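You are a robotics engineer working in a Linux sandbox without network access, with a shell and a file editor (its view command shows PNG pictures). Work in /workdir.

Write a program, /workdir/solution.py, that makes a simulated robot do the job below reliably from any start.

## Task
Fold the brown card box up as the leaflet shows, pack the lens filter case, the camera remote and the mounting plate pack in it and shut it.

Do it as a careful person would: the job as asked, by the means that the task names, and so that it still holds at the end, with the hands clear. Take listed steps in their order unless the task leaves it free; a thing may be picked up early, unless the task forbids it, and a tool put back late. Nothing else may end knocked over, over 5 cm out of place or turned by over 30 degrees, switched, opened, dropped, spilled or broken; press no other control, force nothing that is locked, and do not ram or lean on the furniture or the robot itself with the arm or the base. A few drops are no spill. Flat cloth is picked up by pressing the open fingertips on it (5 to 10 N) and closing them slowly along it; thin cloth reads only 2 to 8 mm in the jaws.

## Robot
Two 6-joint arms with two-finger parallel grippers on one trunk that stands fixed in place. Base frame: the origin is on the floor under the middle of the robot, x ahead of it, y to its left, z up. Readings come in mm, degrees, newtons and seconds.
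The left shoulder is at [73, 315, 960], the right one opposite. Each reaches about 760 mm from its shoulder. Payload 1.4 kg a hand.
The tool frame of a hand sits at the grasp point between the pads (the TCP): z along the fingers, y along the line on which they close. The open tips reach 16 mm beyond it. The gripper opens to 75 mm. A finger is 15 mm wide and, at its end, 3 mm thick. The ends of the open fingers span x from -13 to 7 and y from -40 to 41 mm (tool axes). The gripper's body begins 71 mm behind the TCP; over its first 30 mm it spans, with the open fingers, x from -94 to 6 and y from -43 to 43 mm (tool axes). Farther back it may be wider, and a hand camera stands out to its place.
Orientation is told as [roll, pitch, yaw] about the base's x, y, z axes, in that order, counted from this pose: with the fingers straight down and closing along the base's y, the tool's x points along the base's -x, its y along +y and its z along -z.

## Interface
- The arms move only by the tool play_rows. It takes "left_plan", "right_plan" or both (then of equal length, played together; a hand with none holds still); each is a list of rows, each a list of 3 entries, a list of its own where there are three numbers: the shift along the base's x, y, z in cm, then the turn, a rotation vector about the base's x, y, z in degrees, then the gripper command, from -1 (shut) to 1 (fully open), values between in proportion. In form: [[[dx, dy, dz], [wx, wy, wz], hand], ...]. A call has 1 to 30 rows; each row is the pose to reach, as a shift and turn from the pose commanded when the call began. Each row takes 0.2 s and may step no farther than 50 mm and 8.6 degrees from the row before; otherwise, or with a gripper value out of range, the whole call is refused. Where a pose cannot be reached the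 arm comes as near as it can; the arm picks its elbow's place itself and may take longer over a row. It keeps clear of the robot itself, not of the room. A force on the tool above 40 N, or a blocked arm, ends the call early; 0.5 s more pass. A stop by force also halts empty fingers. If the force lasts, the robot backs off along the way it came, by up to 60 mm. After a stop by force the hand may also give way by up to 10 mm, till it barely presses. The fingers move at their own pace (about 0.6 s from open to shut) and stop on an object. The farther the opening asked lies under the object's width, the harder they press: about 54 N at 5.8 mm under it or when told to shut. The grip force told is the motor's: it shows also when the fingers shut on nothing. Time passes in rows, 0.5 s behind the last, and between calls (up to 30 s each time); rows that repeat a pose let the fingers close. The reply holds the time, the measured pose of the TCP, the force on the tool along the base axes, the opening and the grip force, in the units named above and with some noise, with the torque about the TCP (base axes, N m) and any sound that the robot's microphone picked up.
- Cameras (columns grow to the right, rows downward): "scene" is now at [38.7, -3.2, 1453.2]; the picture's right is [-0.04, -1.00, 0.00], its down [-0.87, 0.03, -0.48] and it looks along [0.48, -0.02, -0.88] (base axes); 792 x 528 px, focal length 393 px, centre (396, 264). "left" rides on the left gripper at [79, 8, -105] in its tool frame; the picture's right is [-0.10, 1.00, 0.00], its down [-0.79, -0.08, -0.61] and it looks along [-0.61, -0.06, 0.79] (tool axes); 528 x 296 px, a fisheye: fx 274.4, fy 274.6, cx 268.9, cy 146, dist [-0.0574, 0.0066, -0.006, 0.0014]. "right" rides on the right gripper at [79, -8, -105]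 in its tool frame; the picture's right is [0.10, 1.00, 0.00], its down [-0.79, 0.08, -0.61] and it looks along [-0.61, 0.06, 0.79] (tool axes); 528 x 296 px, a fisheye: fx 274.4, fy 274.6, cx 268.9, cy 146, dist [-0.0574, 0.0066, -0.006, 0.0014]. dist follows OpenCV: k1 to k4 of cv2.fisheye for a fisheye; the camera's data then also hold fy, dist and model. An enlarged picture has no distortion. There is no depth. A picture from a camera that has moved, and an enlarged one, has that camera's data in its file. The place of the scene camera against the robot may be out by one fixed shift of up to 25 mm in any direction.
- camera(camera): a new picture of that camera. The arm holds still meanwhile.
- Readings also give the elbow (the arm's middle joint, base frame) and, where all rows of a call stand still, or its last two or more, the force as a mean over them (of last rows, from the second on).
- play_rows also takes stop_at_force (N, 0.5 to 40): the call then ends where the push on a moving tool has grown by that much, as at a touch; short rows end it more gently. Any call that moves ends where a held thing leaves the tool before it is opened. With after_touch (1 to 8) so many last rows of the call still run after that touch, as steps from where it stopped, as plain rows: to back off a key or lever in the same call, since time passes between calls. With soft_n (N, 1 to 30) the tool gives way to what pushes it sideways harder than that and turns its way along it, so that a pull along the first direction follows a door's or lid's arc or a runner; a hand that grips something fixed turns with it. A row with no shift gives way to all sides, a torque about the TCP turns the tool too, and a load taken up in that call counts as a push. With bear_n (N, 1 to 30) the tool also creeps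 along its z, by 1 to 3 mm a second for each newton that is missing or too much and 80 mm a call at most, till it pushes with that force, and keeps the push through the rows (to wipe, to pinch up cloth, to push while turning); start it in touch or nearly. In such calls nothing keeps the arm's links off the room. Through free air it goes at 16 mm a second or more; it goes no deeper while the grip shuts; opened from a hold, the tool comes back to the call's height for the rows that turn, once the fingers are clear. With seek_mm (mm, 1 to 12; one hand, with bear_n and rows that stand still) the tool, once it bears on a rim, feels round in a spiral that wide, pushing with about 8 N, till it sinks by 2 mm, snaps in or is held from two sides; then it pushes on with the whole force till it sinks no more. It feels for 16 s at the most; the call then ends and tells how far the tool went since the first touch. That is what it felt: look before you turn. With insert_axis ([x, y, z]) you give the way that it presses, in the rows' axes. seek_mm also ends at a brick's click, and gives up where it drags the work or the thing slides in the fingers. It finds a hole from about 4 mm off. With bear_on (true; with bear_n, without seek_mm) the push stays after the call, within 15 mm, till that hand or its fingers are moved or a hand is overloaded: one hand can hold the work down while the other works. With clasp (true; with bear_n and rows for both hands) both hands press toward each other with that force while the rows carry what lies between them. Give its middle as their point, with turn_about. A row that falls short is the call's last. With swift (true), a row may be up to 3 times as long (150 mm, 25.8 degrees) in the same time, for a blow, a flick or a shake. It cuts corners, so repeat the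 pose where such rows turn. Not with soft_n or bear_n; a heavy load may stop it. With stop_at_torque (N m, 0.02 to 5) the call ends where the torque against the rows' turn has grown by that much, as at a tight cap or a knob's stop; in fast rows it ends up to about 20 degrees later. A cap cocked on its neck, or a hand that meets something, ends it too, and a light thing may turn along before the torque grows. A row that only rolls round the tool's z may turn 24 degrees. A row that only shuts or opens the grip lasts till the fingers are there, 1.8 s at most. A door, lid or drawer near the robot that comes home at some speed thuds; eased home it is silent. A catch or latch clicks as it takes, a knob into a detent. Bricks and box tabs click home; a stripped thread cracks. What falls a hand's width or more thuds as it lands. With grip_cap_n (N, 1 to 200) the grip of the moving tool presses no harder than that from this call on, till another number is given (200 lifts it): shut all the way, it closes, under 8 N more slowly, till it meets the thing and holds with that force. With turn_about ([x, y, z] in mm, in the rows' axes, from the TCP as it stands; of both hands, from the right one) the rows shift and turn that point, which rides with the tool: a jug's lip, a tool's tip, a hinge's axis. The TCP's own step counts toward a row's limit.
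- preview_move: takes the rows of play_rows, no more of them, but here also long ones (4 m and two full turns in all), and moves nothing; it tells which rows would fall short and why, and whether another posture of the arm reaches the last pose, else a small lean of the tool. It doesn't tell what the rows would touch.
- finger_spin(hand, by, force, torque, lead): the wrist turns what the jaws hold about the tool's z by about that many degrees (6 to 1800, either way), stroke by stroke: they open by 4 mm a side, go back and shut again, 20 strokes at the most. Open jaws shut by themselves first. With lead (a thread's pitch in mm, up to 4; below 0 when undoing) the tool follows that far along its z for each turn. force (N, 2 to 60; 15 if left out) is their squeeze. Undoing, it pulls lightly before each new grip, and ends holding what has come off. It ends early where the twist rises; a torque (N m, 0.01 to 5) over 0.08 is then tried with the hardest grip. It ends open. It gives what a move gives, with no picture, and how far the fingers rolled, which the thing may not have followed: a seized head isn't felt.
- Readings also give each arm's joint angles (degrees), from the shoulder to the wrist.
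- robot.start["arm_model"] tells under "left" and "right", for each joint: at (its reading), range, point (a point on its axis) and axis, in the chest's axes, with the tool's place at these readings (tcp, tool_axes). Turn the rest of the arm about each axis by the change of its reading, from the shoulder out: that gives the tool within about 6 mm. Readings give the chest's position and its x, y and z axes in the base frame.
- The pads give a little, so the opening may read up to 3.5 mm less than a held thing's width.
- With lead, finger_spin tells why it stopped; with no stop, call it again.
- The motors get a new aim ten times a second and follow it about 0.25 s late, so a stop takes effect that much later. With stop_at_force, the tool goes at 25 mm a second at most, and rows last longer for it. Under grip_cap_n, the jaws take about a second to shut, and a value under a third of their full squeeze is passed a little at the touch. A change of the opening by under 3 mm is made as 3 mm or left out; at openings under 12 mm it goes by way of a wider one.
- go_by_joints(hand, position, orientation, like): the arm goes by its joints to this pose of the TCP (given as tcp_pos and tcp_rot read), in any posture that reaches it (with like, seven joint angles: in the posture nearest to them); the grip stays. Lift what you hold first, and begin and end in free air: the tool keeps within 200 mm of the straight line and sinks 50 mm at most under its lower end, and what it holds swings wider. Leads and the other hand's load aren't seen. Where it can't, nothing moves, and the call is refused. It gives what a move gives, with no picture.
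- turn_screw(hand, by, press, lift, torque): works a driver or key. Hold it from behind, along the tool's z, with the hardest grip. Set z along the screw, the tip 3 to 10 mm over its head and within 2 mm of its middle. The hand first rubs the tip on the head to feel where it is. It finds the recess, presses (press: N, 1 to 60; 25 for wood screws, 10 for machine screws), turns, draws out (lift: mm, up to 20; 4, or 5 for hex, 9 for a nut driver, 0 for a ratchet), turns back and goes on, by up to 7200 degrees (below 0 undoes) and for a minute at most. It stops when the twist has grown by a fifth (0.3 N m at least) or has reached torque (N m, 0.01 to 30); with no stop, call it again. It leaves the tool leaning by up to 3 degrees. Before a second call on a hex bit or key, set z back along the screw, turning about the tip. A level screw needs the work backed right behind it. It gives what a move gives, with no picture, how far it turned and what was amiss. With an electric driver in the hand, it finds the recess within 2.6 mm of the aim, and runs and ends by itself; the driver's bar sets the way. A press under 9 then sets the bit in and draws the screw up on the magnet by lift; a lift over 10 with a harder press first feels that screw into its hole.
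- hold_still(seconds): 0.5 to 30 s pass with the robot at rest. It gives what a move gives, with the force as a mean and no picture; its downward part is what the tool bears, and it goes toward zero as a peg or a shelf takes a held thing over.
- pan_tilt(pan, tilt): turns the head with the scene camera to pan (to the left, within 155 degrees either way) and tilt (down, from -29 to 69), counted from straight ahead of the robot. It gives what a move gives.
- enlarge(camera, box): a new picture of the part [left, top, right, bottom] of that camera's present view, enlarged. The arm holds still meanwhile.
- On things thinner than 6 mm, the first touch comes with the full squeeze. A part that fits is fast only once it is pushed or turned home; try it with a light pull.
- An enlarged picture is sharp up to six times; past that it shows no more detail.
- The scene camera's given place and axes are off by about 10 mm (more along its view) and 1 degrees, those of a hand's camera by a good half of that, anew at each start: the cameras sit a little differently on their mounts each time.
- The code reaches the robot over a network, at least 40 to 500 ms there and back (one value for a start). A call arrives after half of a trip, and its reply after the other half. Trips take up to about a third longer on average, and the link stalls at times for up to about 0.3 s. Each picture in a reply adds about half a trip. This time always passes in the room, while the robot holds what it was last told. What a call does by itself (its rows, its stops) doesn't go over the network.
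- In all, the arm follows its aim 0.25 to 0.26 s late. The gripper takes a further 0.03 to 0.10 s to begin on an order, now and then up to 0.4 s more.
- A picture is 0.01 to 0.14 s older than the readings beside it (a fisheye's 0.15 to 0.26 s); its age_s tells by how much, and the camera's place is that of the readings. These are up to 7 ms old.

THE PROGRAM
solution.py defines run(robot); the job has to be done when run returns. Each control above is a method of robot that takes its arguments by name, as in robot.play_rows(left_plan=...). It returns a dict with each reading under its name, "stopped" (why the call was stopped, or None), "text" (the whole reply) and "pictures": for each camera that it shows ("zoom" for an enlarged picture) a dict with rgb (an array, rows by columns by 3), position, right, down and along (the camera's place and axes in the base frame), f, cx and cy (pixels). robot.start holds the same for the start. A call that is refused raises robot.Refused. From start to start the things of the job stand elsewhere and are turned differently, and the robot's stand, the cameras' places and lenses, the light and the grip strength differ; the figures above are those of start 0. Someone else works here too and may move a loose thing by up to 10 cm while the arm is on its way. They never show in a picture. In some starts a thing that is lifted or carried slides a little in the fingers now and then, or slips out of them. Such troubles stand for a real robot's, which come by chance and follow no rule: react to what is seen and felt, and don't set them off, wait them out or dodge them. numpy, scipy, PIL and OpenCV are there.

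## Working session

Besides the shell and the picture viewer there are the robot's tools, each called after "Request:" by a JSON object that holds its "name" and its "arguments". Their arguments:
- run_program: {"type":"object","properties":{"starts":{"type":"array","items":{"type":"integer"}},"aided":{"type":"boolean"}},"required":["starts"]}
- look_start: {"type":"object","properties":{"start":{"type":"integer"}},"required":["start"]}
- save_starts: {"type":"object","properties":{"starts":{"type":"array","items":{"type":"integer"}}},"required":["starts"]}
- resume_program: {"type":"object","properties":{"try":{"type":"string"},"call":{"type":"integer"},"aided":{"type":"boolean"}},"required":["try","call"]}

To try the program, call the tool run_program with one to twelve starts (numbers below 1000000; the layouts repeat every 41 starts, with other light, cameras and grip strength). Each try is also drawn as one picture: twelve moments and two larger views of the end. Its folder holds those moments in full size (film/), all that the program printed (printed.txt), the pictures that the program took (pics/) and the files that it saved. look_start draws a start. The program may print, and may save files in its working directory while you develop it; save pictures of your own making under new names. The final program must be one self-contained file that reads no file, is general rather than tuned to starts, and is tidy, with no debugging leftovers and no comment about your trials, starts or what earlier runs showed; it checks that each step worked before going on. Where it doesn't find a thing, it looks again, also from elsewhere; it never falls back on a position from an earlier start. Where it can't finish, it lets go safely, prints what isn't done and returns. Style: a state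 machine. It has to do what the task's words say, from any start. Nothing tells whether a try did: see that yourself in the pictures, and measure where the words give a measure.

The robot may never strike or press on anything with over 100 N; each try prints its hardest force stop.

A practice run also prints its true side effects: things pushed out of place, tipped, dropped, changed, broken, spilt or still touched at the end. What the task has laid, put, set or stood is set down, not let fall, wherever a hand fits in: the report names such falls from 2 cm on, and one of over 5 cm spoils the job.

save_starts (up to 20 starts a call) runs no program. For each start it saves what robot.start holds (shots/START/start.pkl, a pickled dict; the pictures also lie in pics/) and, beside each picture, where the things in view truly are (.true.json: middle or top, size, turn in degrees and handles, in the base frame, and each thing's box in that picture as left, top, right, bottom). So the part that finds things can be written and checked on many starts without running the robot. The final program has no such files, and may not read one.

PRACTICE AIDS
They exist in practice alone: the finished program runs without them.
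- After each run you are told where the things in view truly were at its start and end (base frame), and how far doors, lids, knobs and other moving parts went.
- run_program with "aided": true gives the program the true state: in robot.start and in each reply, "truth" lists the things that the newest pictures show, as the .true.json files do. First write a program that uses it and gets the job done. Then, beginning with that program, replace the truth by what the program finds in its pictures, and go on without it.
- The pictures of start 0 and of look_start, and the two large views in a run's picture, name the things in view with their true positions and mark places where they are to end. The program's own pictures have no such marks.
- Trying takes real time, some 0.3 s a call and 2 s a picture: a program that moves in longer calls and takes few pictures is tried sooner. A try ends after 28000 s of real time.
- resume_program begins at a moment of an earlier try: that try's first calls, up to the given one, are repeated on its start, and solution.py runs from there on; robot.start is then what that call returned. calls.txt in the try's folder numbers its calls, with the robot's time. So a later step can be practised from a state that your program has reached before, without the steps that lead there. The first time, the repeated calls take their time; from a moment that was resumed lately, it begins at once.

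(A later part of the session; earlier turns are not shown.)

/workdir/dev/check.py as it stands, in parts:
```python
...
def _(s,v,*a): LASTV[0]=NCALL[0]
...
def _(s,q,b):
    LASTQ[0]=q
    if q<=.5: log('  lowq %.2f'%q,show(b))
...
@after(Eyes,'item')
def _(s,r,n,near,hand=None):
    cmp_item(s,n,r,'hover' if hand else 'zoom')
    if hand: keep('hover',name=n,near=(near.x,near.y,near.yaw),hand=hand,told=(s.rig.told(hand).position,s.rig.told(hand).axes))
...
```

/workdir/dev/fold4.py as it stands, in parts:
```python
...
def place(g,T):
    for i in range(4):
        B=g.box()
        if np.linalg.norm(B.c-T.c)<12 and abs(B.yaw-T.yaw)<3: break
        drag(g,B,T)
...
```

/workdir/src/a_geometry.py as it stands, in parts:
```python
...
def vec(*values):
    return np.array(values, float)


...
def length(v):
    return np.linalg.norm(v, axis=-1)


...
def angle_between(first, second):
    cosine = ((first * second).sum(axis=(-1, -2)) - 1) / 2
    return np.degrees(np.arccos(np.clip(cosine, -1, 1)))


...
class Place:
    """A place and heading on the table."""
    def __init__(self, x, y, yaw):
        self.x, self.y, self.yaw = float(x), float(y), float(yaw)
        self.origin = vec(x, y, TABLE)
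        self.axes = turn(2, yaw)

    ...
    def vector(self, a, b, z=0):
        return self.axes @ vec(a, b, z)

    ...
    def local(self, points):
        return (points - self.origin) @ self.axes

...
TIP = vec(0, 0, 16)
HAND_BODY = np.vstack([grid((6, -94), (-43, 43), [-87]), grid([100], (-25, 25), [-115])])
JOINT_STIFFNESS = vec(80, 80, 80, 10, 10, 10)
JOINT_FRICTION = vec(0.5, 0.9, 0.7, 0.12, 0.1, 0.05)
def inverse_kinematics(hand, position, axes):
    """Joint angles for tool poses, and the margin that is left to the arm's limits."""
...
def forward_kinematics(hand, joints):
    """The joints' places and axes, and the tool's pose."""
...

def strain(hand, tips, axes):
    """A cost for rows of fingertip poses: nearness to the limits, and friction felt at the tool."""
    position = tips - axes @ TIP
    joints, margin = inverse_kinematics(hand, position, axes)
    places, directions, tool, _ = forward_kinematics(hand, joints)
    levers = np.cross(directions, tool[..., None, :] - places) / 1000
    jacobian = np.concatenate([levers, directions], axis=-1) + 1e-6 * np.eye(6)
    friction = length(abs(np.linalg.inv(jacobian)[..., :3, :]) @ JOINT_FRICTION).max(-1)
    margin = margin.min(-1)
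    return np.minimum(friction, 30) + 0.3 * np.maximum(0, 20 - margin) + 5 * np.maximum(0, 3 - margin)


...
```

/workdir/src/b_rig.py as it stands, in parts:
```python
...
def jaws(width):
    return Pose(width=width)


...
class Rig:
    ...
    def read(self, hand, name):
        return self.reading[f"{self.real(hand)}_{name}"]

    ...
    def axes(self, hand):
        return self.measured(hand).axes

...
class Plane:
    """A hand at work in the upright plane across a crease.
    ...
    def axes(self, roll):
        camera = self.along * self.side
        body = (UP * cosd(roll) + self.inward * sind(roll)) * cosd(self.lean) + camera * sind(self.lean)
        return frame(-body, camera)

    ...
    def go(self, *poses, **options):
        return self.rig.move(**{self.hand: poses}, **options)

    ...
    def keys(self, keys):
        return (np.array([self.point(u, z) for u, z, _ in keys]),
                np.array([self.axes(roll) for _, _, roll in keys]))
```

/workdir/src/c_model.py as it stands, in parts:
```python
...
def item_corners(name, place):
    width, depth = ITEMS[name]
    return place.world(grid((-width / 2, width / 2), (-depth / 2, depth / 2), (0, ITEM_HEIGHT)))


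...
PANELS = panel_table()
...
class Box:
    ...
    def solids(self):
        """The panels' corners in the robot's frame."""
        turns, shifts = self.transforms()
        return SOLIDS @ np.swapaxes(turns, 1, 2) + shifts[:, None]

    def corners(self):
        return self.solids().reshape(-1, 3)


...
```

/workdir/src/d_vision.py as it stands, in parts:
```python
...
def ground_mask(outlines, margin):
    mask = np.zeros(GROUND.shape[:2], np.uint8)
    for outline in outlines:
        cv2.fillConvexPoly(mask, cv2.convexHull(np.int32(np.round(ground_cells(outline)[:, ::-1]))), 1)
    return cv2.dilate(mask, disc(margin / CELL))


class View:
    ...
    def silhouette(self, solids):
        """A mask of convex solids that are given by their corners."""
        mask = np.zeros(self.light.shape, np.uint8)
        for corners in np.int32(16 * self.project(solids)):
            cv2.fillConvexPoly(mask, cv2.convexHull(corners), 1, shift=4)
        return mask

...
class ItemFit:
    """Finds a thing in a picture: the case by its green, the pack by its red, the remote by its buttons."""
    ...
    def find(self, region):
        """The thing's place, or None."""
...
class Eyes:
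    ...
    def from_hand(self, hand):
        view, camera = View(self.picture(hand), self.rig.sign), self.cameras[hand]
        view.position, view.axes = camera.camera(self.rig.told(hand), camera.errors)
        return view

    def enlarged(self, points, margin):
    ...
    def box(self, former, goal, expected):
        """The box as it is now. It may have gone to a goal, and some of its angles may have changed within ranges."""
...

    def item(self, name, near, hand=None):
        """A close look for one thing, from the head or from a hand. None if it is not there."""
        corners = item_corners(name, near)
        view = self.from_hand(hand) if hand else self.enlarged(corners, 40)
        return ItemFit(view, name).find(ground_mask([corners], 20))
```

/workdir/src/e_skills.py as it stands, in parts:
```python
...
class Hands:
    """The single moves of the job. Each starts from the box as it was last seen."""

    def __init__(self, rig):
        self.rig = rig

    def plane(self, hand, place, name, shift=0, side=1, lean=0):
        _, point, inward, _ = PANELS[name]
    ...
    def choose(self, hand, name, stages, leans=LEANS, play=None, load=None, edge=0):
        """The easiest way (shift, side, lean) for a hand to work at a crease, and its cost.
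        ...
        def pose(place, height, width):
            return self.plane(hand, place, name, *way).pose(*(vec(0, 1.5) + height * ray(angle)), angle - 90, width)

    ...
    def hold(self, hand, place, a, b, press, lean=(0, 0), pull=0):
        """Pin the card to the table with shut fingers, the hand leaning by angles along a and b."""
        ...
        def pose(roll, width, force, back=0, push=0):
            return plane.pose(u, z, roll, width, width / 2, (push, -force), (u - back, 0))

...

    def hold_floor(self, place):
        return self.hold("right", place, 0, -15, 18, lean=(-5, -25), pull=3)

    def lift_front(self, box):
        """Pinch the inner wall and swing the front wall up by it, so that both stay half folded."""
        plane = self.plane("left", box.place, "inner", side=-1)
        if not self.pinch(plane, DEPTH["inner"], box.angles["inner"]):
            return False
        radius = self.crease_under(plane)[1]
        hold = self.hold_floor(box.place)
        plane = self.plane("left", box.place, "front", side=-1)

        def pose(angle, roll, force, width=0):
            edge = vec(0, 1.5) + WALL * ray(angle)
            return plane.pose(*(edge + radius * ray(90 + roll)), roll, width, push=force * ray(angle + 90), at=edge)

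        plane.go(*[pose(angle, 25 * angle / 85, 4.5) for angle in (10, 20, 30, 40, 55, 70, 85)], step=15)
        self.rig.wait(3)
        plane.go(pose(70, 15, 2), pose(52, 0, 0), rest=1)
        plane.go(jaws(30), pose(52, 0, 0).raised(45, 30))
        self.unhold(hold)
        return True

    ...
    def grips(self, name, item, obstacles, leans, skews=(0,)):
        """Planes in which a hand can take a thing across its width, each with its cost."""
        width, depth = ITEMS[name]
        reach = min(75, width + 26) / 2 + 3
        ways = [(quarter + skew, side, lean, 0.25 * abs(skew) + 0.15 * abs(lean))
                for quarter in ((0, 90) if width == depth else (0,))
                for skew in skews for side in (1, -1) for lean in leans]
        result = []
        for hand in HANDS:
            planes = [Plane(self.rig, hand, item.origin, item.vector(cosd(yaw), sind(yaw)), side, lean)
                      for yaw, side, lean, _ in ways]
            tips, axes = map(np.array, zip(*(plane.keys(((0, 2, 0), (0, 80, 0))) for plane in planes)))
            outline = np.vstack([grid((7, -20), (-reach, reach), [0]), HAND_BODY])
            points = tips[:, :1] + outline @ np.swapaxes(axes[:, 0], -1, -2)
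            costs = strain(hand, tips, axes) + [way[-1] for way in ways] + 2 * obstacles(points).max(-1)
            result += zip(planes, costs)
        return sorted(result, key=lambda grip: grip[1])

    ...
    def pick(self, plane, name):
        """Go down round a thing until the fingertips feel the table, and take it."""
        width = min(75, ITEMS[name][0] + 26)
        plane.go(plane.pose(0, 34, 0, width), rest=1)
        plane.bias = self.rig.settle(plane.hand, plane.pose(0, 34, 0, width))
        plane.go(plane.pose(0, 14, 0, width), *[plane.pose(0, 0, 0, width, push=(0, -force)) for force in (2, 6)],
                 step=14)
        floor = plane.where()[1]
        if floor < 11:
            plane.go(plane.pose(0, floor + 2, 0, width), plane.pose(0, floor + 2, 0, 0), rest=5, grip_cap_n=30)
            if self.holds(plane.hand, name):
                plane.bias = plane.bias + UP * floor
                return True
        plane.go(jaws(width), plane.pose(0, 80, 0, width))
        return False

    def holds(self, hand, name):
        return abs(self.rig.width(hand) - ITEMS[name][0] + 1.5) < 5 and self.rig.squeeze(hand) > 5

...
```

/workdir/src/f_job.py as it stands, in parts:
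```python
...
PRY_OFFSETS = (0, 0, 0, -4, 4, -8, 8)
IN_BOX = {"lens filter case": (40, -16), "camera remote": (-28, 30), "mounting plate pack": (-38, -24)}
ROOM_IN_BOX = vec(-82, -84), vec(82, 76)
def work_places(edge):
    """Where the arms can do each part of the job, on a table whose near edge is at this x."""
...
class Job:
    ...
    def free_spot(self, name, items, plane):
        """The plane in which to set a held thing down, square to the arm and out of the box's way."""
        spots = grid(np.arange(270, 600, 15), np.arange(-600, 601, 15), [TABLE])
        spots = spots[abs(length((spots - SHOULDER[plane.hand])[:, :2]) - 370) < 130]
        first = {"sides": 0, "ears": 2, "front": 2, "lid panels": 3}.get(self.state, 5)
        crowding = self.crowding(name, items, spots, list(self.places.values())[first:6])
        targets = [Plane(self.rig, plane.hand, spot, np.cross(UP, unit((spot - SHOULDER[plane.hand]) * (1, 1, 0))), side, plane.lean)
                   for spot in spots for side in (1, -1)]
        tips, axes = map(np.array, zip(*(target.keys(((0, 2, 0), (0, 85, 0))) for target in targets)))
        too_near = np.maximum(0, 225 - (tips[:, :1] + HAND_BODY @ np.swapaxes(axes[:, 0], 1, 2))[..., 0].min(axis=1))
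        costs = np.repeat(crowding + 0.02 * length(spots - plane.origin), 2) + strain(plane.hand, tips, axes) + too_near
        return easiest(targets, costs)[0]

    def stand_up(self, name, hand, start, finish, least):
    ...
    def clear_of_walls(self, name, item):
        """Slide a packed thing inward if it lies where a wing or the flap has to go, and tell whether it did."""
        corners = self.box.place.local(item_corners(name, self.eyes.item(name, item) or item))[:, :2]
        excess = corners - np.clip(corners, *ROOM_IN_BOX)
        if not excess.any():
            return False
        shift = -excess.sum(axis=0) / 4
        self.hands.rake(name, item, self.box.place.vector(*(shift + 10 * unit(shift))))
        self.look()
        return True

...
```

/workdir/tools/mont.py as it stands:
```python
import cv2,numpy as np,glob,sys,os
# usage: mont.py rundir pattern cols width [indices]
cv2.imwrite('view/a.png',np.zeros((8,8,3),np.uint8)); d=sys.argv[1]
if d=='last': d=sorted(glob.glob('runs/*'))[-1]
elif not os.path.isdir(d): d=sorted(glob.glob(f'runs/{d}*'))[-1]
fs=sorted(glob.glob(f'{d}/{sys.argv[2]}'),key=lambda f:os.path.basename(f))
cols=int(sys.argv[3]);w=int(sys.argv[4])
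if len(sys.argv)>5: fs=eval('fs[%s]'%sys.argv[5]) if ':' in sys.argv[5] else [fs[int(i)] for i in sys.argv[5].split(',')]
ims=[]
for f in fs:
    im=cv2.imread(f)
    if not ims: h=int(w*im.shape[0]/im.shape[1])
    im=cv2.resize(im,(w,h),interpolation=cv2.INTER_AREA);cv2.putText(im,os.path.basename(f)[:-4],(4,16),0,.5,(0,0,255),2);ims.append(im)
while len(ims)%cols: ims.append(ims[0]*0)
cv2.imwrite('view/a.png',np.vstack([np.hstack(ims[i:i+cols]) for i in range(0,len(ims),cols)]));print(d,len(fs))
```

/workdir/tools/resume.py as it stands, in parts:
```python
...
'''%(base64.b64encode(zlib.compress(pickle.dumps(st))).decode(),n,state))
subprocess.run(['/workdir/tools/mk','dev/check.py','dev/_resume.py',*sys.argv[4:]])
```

Request:
{"name": "resume_program", "arguments": {"try": "077_start6", "call": 337, "aided": true}}

```text
start 6: the program ran to its end; ended at 569 s after 22 calls; force stops 0; side effects: none; picture: runs/079_start6/film.png
truly, at the start (base frame, mm): brown card box middle [336.0, 125.0, 741.0], turned 177.0 degrees; lens filter case middle [558.0, 462.0, 748.0], turned -160.0 degrees; brown card box inside top [336.0, 124.0, 743.0], turned 177.0 degrees; camera remote middle [575.0, 281.0, 748.0], turned -9.0 degrees; mounting plate pack middle [239.0, -440.0, 748.0], turned 27.0 degrees; brown card box back wall middle [330.0, 4.0, 741.0], turned to -0.0 degrees (shut 90.0, open 0.0); brown card box lid middle [324.0, -112.0, 741.0], turned to 0.0 degrees (shut 90.0, open 0.0); brown card box right lid wing middle [213.0, -110.0, 741.0], turned to 0.0 degrees (shut 90.0, open 0.0); brown card box right back ear middle [209.0, 14.0, 741.0], turned to 0.0 degrees (shut 90.0, open 0.0); brown card box wall top middle [344.0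, 279.0, 741.0], turned to -0.0 degrees (shut 90.0, open 0.0); brown card box inner wall middle [345.0, 312.0, 741.0], turned to -0.0 degrees (shut 90.0, open 0.0); brown card box front wall middle [342.0, 246.0, 741.0], turned to -0.0 degrees (shut 90.0, open 0.0); brown card box right front ear middle [221.0, 249.0, 741.0], turned to -0.0 degrees (shut 90.0, open 0.0); brown card box left lid wing middle [433.0, -121.0, 741.0], turned to 0.0 degrees (shut 90.0, open 0.0); brown card box lid flap middle [318.0, -223.0, 741.0], turned to 0.0 degrees (shut 90.0, open 0.0); brown card box left back ear middle [451.0, 2.0, 741.0], turned to 0.0 degrees (shut 90.0, open 0.0)
truly, at the end (base frame, mm): brown card box middle [386.0, 141.0, 741.0], turned -168.0 degrees; lens filter case middle [558.0, 462.0, 748.0], turned -160.0 degrees; brown card box inside top [386.0, 140.0, 743.0], turned -168.0 degrees; camera remote middle [575.0, 281.0, 748.0], turned -9.0 degrees; mounting plate pack middle [239.0, -440.0, 748.0], turned 27.0 degrees; brown card box inner wall middle [356.0, 278.0, 817.0], turned to 43.9 degrees (shut 90.0, open 0.0); brown card box wall top middle [357.0, 275.0, 785.0], turned to 0.5 degrees (shut 90.0, open 0.0); brown card box front wall middle [362.0, 252.0, 762.0], turned to 44.1 degrees (shut 90.0, open 0.0); brown card box right front ear middle [301.0, 214.0, 776.0], turned to 87.5 degrees (shut 90.0, open 0.0); brown card box left front ear middle [435.0, 243.0, 777.0], turned to 88.4 degrees (shut 90.0, open 0.0); brown card box lid flap middle [460.0, -199.0, 742.0], turned to 0.4 degrees (shut 90.0, open 0.0); brown card box right side middle [292.0, 121.0, 771.0], turned to 79.9 degrees (shut 90.0, open 0.0); brown card box right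 lid wing middle [330.0, -118.0, 742.0], turned to 0.2 degrees (shut 90.0, open 0.0)
truly, parts that move: brown card box back wall turns from 90 (shut) to 0 (open) degrees: -0 at the start, -0.6 to 1.9 on the way, 0 at the end; brown card box lid turns from 90 (shut) to 0 (open) degrees: 0 at the start, 0 to 0.4 on the way, -0 at the end; brown card box right lid wing turns from 90 (shut) to 0 (open) degrees: 0 at the start, 0 to 0.2 on the way, 0.2 at the end; brown card box right back ear turns from 90 (shut) to 0 (open) degrees: 0 at the start, -2.6 to 148.3 on the way, 85.9 at the end; brown card box wall top turns from 90 (shut) to 0 (open) degrees: -0 at the start, -0.2 to 11.3 on the way, 0.5 at the end; brown card box inner wall turns from 90 (shut) to 0 (open) degrees: -0 at the start, -0.6 to 79 on the way, 43.9 at the end; brown card box front wall turns from 90 (shut) to 0 (open) degrees: -0 at the start, -0.2 to 81.1 on the way, 44.1 at the end; brown card box right front ear turns from 90 (shut) to 0 (open) degrees: -0 at the start, -2.5 to 150.5 on the way, 87.5 at the end
```

```bash
cd /workdir; tools/L 6; ls runs/079_start6/pics | grep -v json | tr '\n' ' '; python3 tools/mont.py 079 'pics/*.png' 3 420 -4:-1
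```

```text
runs/079_start6
  ! 349 go lift_front the left forearm leant on something, up to 7 N
left [368.6 210.3 851.5] [[-0.98, -0.21, -0.0], [-0.19, 0.9, 0.39], [-0.08, 0.38, -0.92]] [19.6, 36.6, 0.0, 89.1, 68.8, 107.0, 34.8] [227.1, 240.1, 1171.9]
right [380.4 113.8 753.5] [[-0.98, -0.17, -0.04], [-0.18, 0.89, 0.41], [-0.03, 0.41, -0.91]] [44.4, 64.1, 0.0, 61.5, 36.3, 70.7, 37.0] [244.2, -120.0, 1075.0]
340 lift_front -> True
    359 (384,135,12) c1=44 c3=44 | true f:78
end 359 clock 568.2 (386,141,12) n=80 f=78 nf=88 ff=88 fb=85 nb=86 c1=44 c3=44 case [235.  278.2] z0 t0 remote [214.   97.6] z0 t0 pack [-264.6 -537.7] z0 t0
384_scene.png 385_scene.png 386_left.png 387_right.png 398_scene.png 399_left.png 400_right.png 406_zoom.png runs/079_start6 3
```

View /workdir/view/a.png

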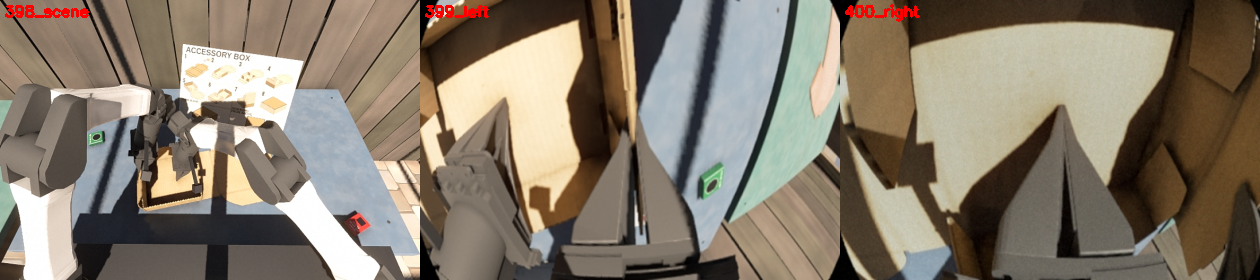

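```bash
cd /workdir && python3 - <<'E'
import cv2,numpy as np
im=cv2.imread('runs/079_start6/pics/398_scene.png')[130:410,130:550]
cv2.imwrite('view/a.png',cv2.resize(im,None,fx=2.2,fy=2.2,interpolation=cv2.INTER_CUBIC))
import sys; sys.path.insert(0,'src')
from a_geometry import *
np.set_printoptions(precision=0,suppress=True)
for h,p,R in(('left',[368.6,210.3,851.5],[[-0.98,-0.21,-0.0],[-0.19,0.9,0.39],[-0.08,0.38,-0.92]]),('right',[380.4,113.8,753.5],[[-0.98,-0.17,-0.04],[-0.18,0.89,0.41],[-0.03,0.41,-0.91]])):
    R=np.array(R).T; J,m=inverse_kinematics(h,np.array(p),R); print(J,m); print(forward_kinematics(h,J)[0].tolist().__repr__()[:0],forward_kinematics(h,J)[0][2:5], 'cam',p+R@vec(79,8,-105))
E
```

```text
[-21.  36.  90.  67.  19. -36.] 21.16961123729331
 [[ 224.  236. 1173.]
 [ 441.  150. 1077.]
 [ 425.  156. 1004.]] cam [298. 161. 951.]
[44. 64. 63. 37. 18. 36.] 46.01120590930077
 [[ 246. -122. 1076.]
 [ 414.   39.  978.]
 [ 429.   53.  907.]] cam [305.  64. 849.]
```

View /workdir/view/a.png

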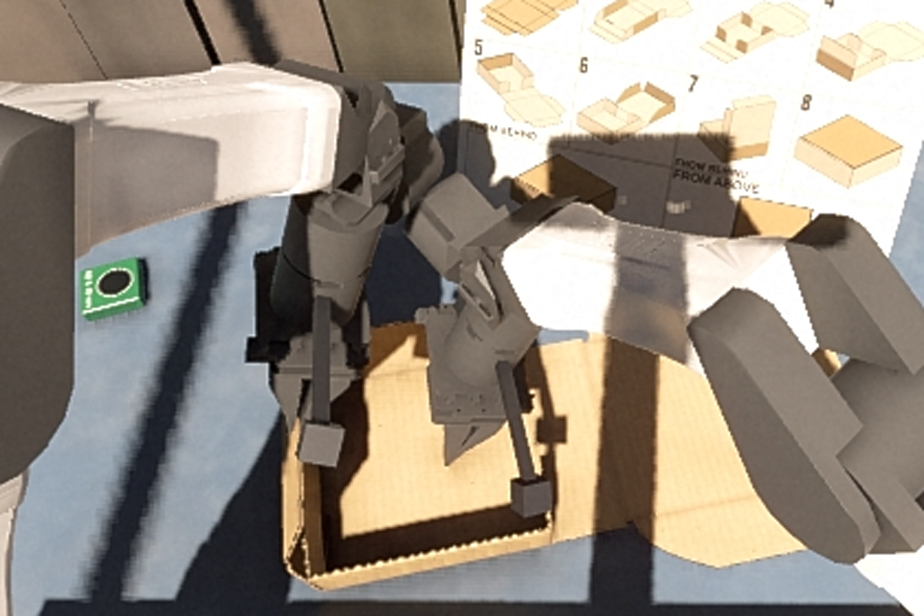

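```bash
cd /workdir && cp -r src /tmp/src_077 && python3 - <<'E'
import re
def sub(f,a,b,n=1):
    s=open(f).read(); assert s.count(a)>=1,(f,a); open(f,'w').write(s.replace(a,b) if n==0 else s.replace(a,b,n))
A='src/a_geometry.py'
sub(A,'''JOINT_STIFFNESS =''','''HAND_BALLS = np.array([(78, 0, -147), (-33, 0, -77)]), vec(36, 84)
PLATFORM = vec(-300, -425, 822), vec(150, 425, 853)
JOINT_STIFFNESS =''')
sub(A,'''def strain(hand, tips, axes):
    """A cost for rows of fingertip poses: nearness to the limits, and friction felt at the tool."""
    position = tips - axes @ TIP
    joints, margin = inverse_kinematics(hand, position, axes)
''','''def clearance(tips, axes):
    """How far hands stay from the platform that carries the arms."""
    centres = tips[..., None, :] + HAND_BALLS[0] @ np.swapaxes(axes, -1, -2)
    return (length(centres - np.clip(centres, *PLATFORM)) - HAND_BALLS[1]).min(-1)


def strain(hand, tips, axes):
    """A cost for rows of fingertip poses: nearness to the limits, and friction felt at the tool."""
    position = tips - axes @ TIP
    joints, margin = inverse_kinematics(hand, position, axes)
    margin = np.minimum(margin, clearance(tips, axes) - 5)
''')
E='src/e_skills.py'
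sub(E,'''    def hold_floor(self, place):
        return self.hold("right", place, 0, -15, 18, lean=(-5, -25), pull=3)

''','')
sub(E,'''        hold = self.hold_floor(box.place)
        plane = self.plane("left", box.place, "front", side=-1)''','''        hold = self.hold("right", box.place, -25, -18, 18, lean=(-8, -32), pull=3)
        plane = self.plane("left", box.place, "front", side=-1)''')
sub(E,'''        hold = self.hold_floor(box.place)
''','''        hold = self.hold("right", box.place, 0, -15, 18, lean=(-5, -25), pull=3)
''')
sub(E,'''    def __init__(self, rig):
        self.rig = rig
''','''    def __init__(self, rig):
        self.rig = rig
        self.failed_grips = []
''')
sub(E,'''(0, 2, 0), (0, 80, 0))) for plane in planes)))
            outline''','''(0, 2, 0), (0, 40, 0), (0, 80, 0))) for plane in planes)))
            outline''')
sub(E,'''            result += zip(planes, costs)
''','''            for failed in self.failed_grips:
                if failed.hand == hand and length(failed.origin - item.origin) < 20:
                    costs += 10 * (angle_between(axes[:, 0], failed.axes(0)) < 15)
            result += zip(planes, costs)
''')
sub(E,'''        plane.go(jaws(width), plane.pose(0, 80, 0, width))
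        return False

    def holds''','''        plane.go(jaws(width), plane.pose(0, 80, 0, width))
        self.failed_grips.append(plane)
        return False

    def holds''')
F='src/f_job.py'
sub(F,'''{"lens filter case": (40, -16), "camera remote": (-28, 30), "mounting plate pack": (-38, -24)}''','''{"lens filter case": (44, -23), "camera remote": (-24, 31), "mounting plate pack": (-35, -25)}''')
sub(F,'''        too_near = np.maximum(0, 225 - (tips[:, :1] + HAND_BODY @ np.swapaxes(axes[:, 0], 1, 2))[..., 0].min(axis=1))
        costs = np.repeat(crowding + 0.02 * length(spots - plane.origin), 2) + strain(plane.hand, tips, axes) + too_near
''','''        costs = np.repeat(crowding + 0.02 * length(spots - plane.origin), 2) + strain(plane.hand, tips, axes)
        costs += np.maximum(0, 50 - clearance(tips, axes).min(axis=1))
''')
sub(F,'''        corners = self.box.place.local(item_corners(name, self.eyes.item(name, item) or item))[:, :2]
''','''        item = self.eyes.item(name, item, cover=self.box.solid("near")) or item
        corners = self.box.place.local(item_corners(name, item))[:, :2]
''')
sub('src/c_model.py','''    def corners(self):''','''    def solid(self, name):
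        return self.solids()[list(PANELS).index(name)]

    def corners(self):''')
V='src/d_vision.py'
sub(V,'''    def item(self, name, near, hand=None):
        """A close look for one thing, from the head or from a hand. None if it is not there."""
        corners = item_corners(name, near)
        view = self.from_hand(hand) if hand else self.enlarged(corners, 40)
        return ItemFit(view, name).find(ground_mask([corners], 20))''','''    def item(self, name, near, hand=None, cover=None):
        """A close look for one thing, from the head or a hand, perhaps past a solid that covers part of it."""
        corners = item_corners(name, near)
        view = self.from_hand(hand) if hand else self.enlarged(corners, 40)
        fit = ItemFit(view, name)
        if cover is not None:
            fit.colour *= 1 - view.silhouette(cover[None])
        return fit.find(ground_mask([corners], 20))''')
sub('dev/check.py','def _(s,r,n,near,hand=None):','def _(s,r,n,near,hand=None,cover=None):')
E
cat > /tmp/c1.py <<'E'
import sys,glob
def load(d):
    g={}; exec(''.join(open(f).read() for f in sorted(glob.glob(d+'/[a-z]_*.py'))),g); return g
for d in('/tmp/src_077','src'):
    g=load(d); globals().update(g); H=Hands(None); out=[]
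    for edge in(177,255,347):
        W=work_places(edge)
        for n,h,p in(('near','left','near'),('far','left','far'),('inner','left','tray'),('near wing','right','near wing')):
            out.append('%s %s'%(n,np.round(np.r_[H.choose(h,n,[(W[p],((-30,0,-4),(-26,10,18),(-23,18,38)))],load=(15,20),edge=edge+20)]).astype(int).tolist()))
    print(*out,sep='; ')
    for h,n,P in(('right','mounting plate pack',Place(239,-440,27)),('left','lens filter case',Place(218,406,-92)),('left','lens filter case',Place(243,448,-118)),('right','mounting plate pack',Place(226,-187,41)),('left','camera remote',Place(267,435,30))):
        H.failed_grips=[]
        for leans,sk in(((10,20,25),(0,)),((0,10,-10,20,-20,30,38,44),(0,12,-12,24,-24))):
            pl,c=H.grips(n,P,lambda p:0*p[...,0],leans,sk)[0]; print('  ',n[-4:],pl.hand,pl.side,pl.lean,round(c),end='')
        print()
E
python3 /tmp/c1.py; grep -n "HAND_BODY" src/*.py | cut -c1-140
```

```text
near [0, 1, 10, 10]; far [-55, -1, -10, 19]; inner [0, -1, 0, 8]; near wing [0, -1, 0, 11]; near [28, 1, 10, 12]; far [-55, -1, 0, 25]; inner [0, -1, 0, 9]; near wing [12, -1, 10, 11]; near [55, -1, -30, 16]; far [-55, -1, 0, 25]; inner [0, -1, 0, 9]; near wing [-12, 1, -30, 15]
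   pack right 1 10 11   pack right 1 0 9
   case left -1 10 12   case left -1 0 9
   case left -1 10 11   case left -1 0 9
   pack right 1 10 12   pack right 1 0 9
   mote left 1 10 11   mote left 1 0 9
near [0, 1, 10, 10]; far [-55, -1, -10, 19]; inner [0, -1, 0, 8]; near wing [0, -1, 0, 11]; near [28, 1, 10, 12]; far [-55, -1, 0, 25]; inner [0, -1, 0, 9]; near wing [12, -1, 10, 11]; near [55, -1, -30, 16]; far [-55, -1, 0, 25]; inner [0, -1, 0, 9]; near wing [-12, 1, -30, 15]
   pack right 1 10 15   pack right 1 0 9
   case left -1 10 141   case left -1 -20 12
   case left -1 10 11   case left -1 0 9
   pack right -1 25 94   pack right 1 -10 11
   mote left 1 10 11   mote left 1 0 9
src/a_geometry.py:131:HAND_BODY = np.vstack([grid((6, -94), (-43, 43), [-87]), grid([100], (-25, 25), [-115])])
src/d_vision.py:224:            pose, body = aim(self.hand, tip, axes, 0), tip + HAND_BODY @ axes.T
src/e_skills.py:477:            outline = np.vstack([grid((7, -20), (-reach, reach), [0]), HAND_BODY])
```

```bash
cd /workdir && cat > /tmp/c2.py <<'E'
exec(open('/tmp/c1.py').read().split('for d in')[0]); globals().update(load('src'))
import pickle
D=pickle.load(open('runs/077_start6/data.pkl','rb'))
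for e in [e for e in D if e['tag']=='hover'][2:5]:
    p,R=e['told']; print(np.round(p),clearance(p+R@TIP,R),R[:,0].round(2),R[:,2].round(2))
P=Place(232,-446,27)
for side in(1,-1):
  for lean in(0,10,20):
    pl=Plane(None,'right',P.origin,P.vector(1,0),side,lean); t,a=pl.keys(((0,2,0),(0,34,0),(0,60,0),(0,85,0))); print(side,lean,clearance(t,a).round(),a[0][:,0].round(2),strain('right',t,a).round())
E
python3 /tmp/c2.py
```

```text
[ 226. -422.  820.] 1.9571195069492973 [-0.4   0.84 -0.36] [ 0.18 -0.31 -0.93]
[ 226. -425.  822.] 2.4270979852253873 [-0.4   0.84 -0.36] [ 0.18 -0.31 -0.93]
[ 226. -424.  822.] 2.869121630443189 [-0.4   0.84 -0.36] [ 0.19 -0.32 -0.93]
1 0 [23. 25. 28. 36.] [-0.45  0.89  0.  ] 10.0
1 10 [ 5. 14. 18. 28.] [-0.45  0.88 -0.17] 31.0
1 20 [-10.   4.   9.  20.] [-0.43  0.84 -0.34] 112.0
-1 0 [-17. -17. -13.  -1.] [ 0.45 -0.89  0.  ] 212.0
-1 10 [-11. -11.  -5.   7.] [ 0.45 -0.88 -0.17] 235.0
-1 20 [-2. -2.  3. 15.] [ 0.43 -0.84 -0.34] 255.0
```

```bash
cd /workdir && sed -i 's/clearance(tips, axes) - 5)/clearance(tips, axes) - 10)/' src/a_geometry.py && tools/mk dev/check.py
```

```text
(no output)
```

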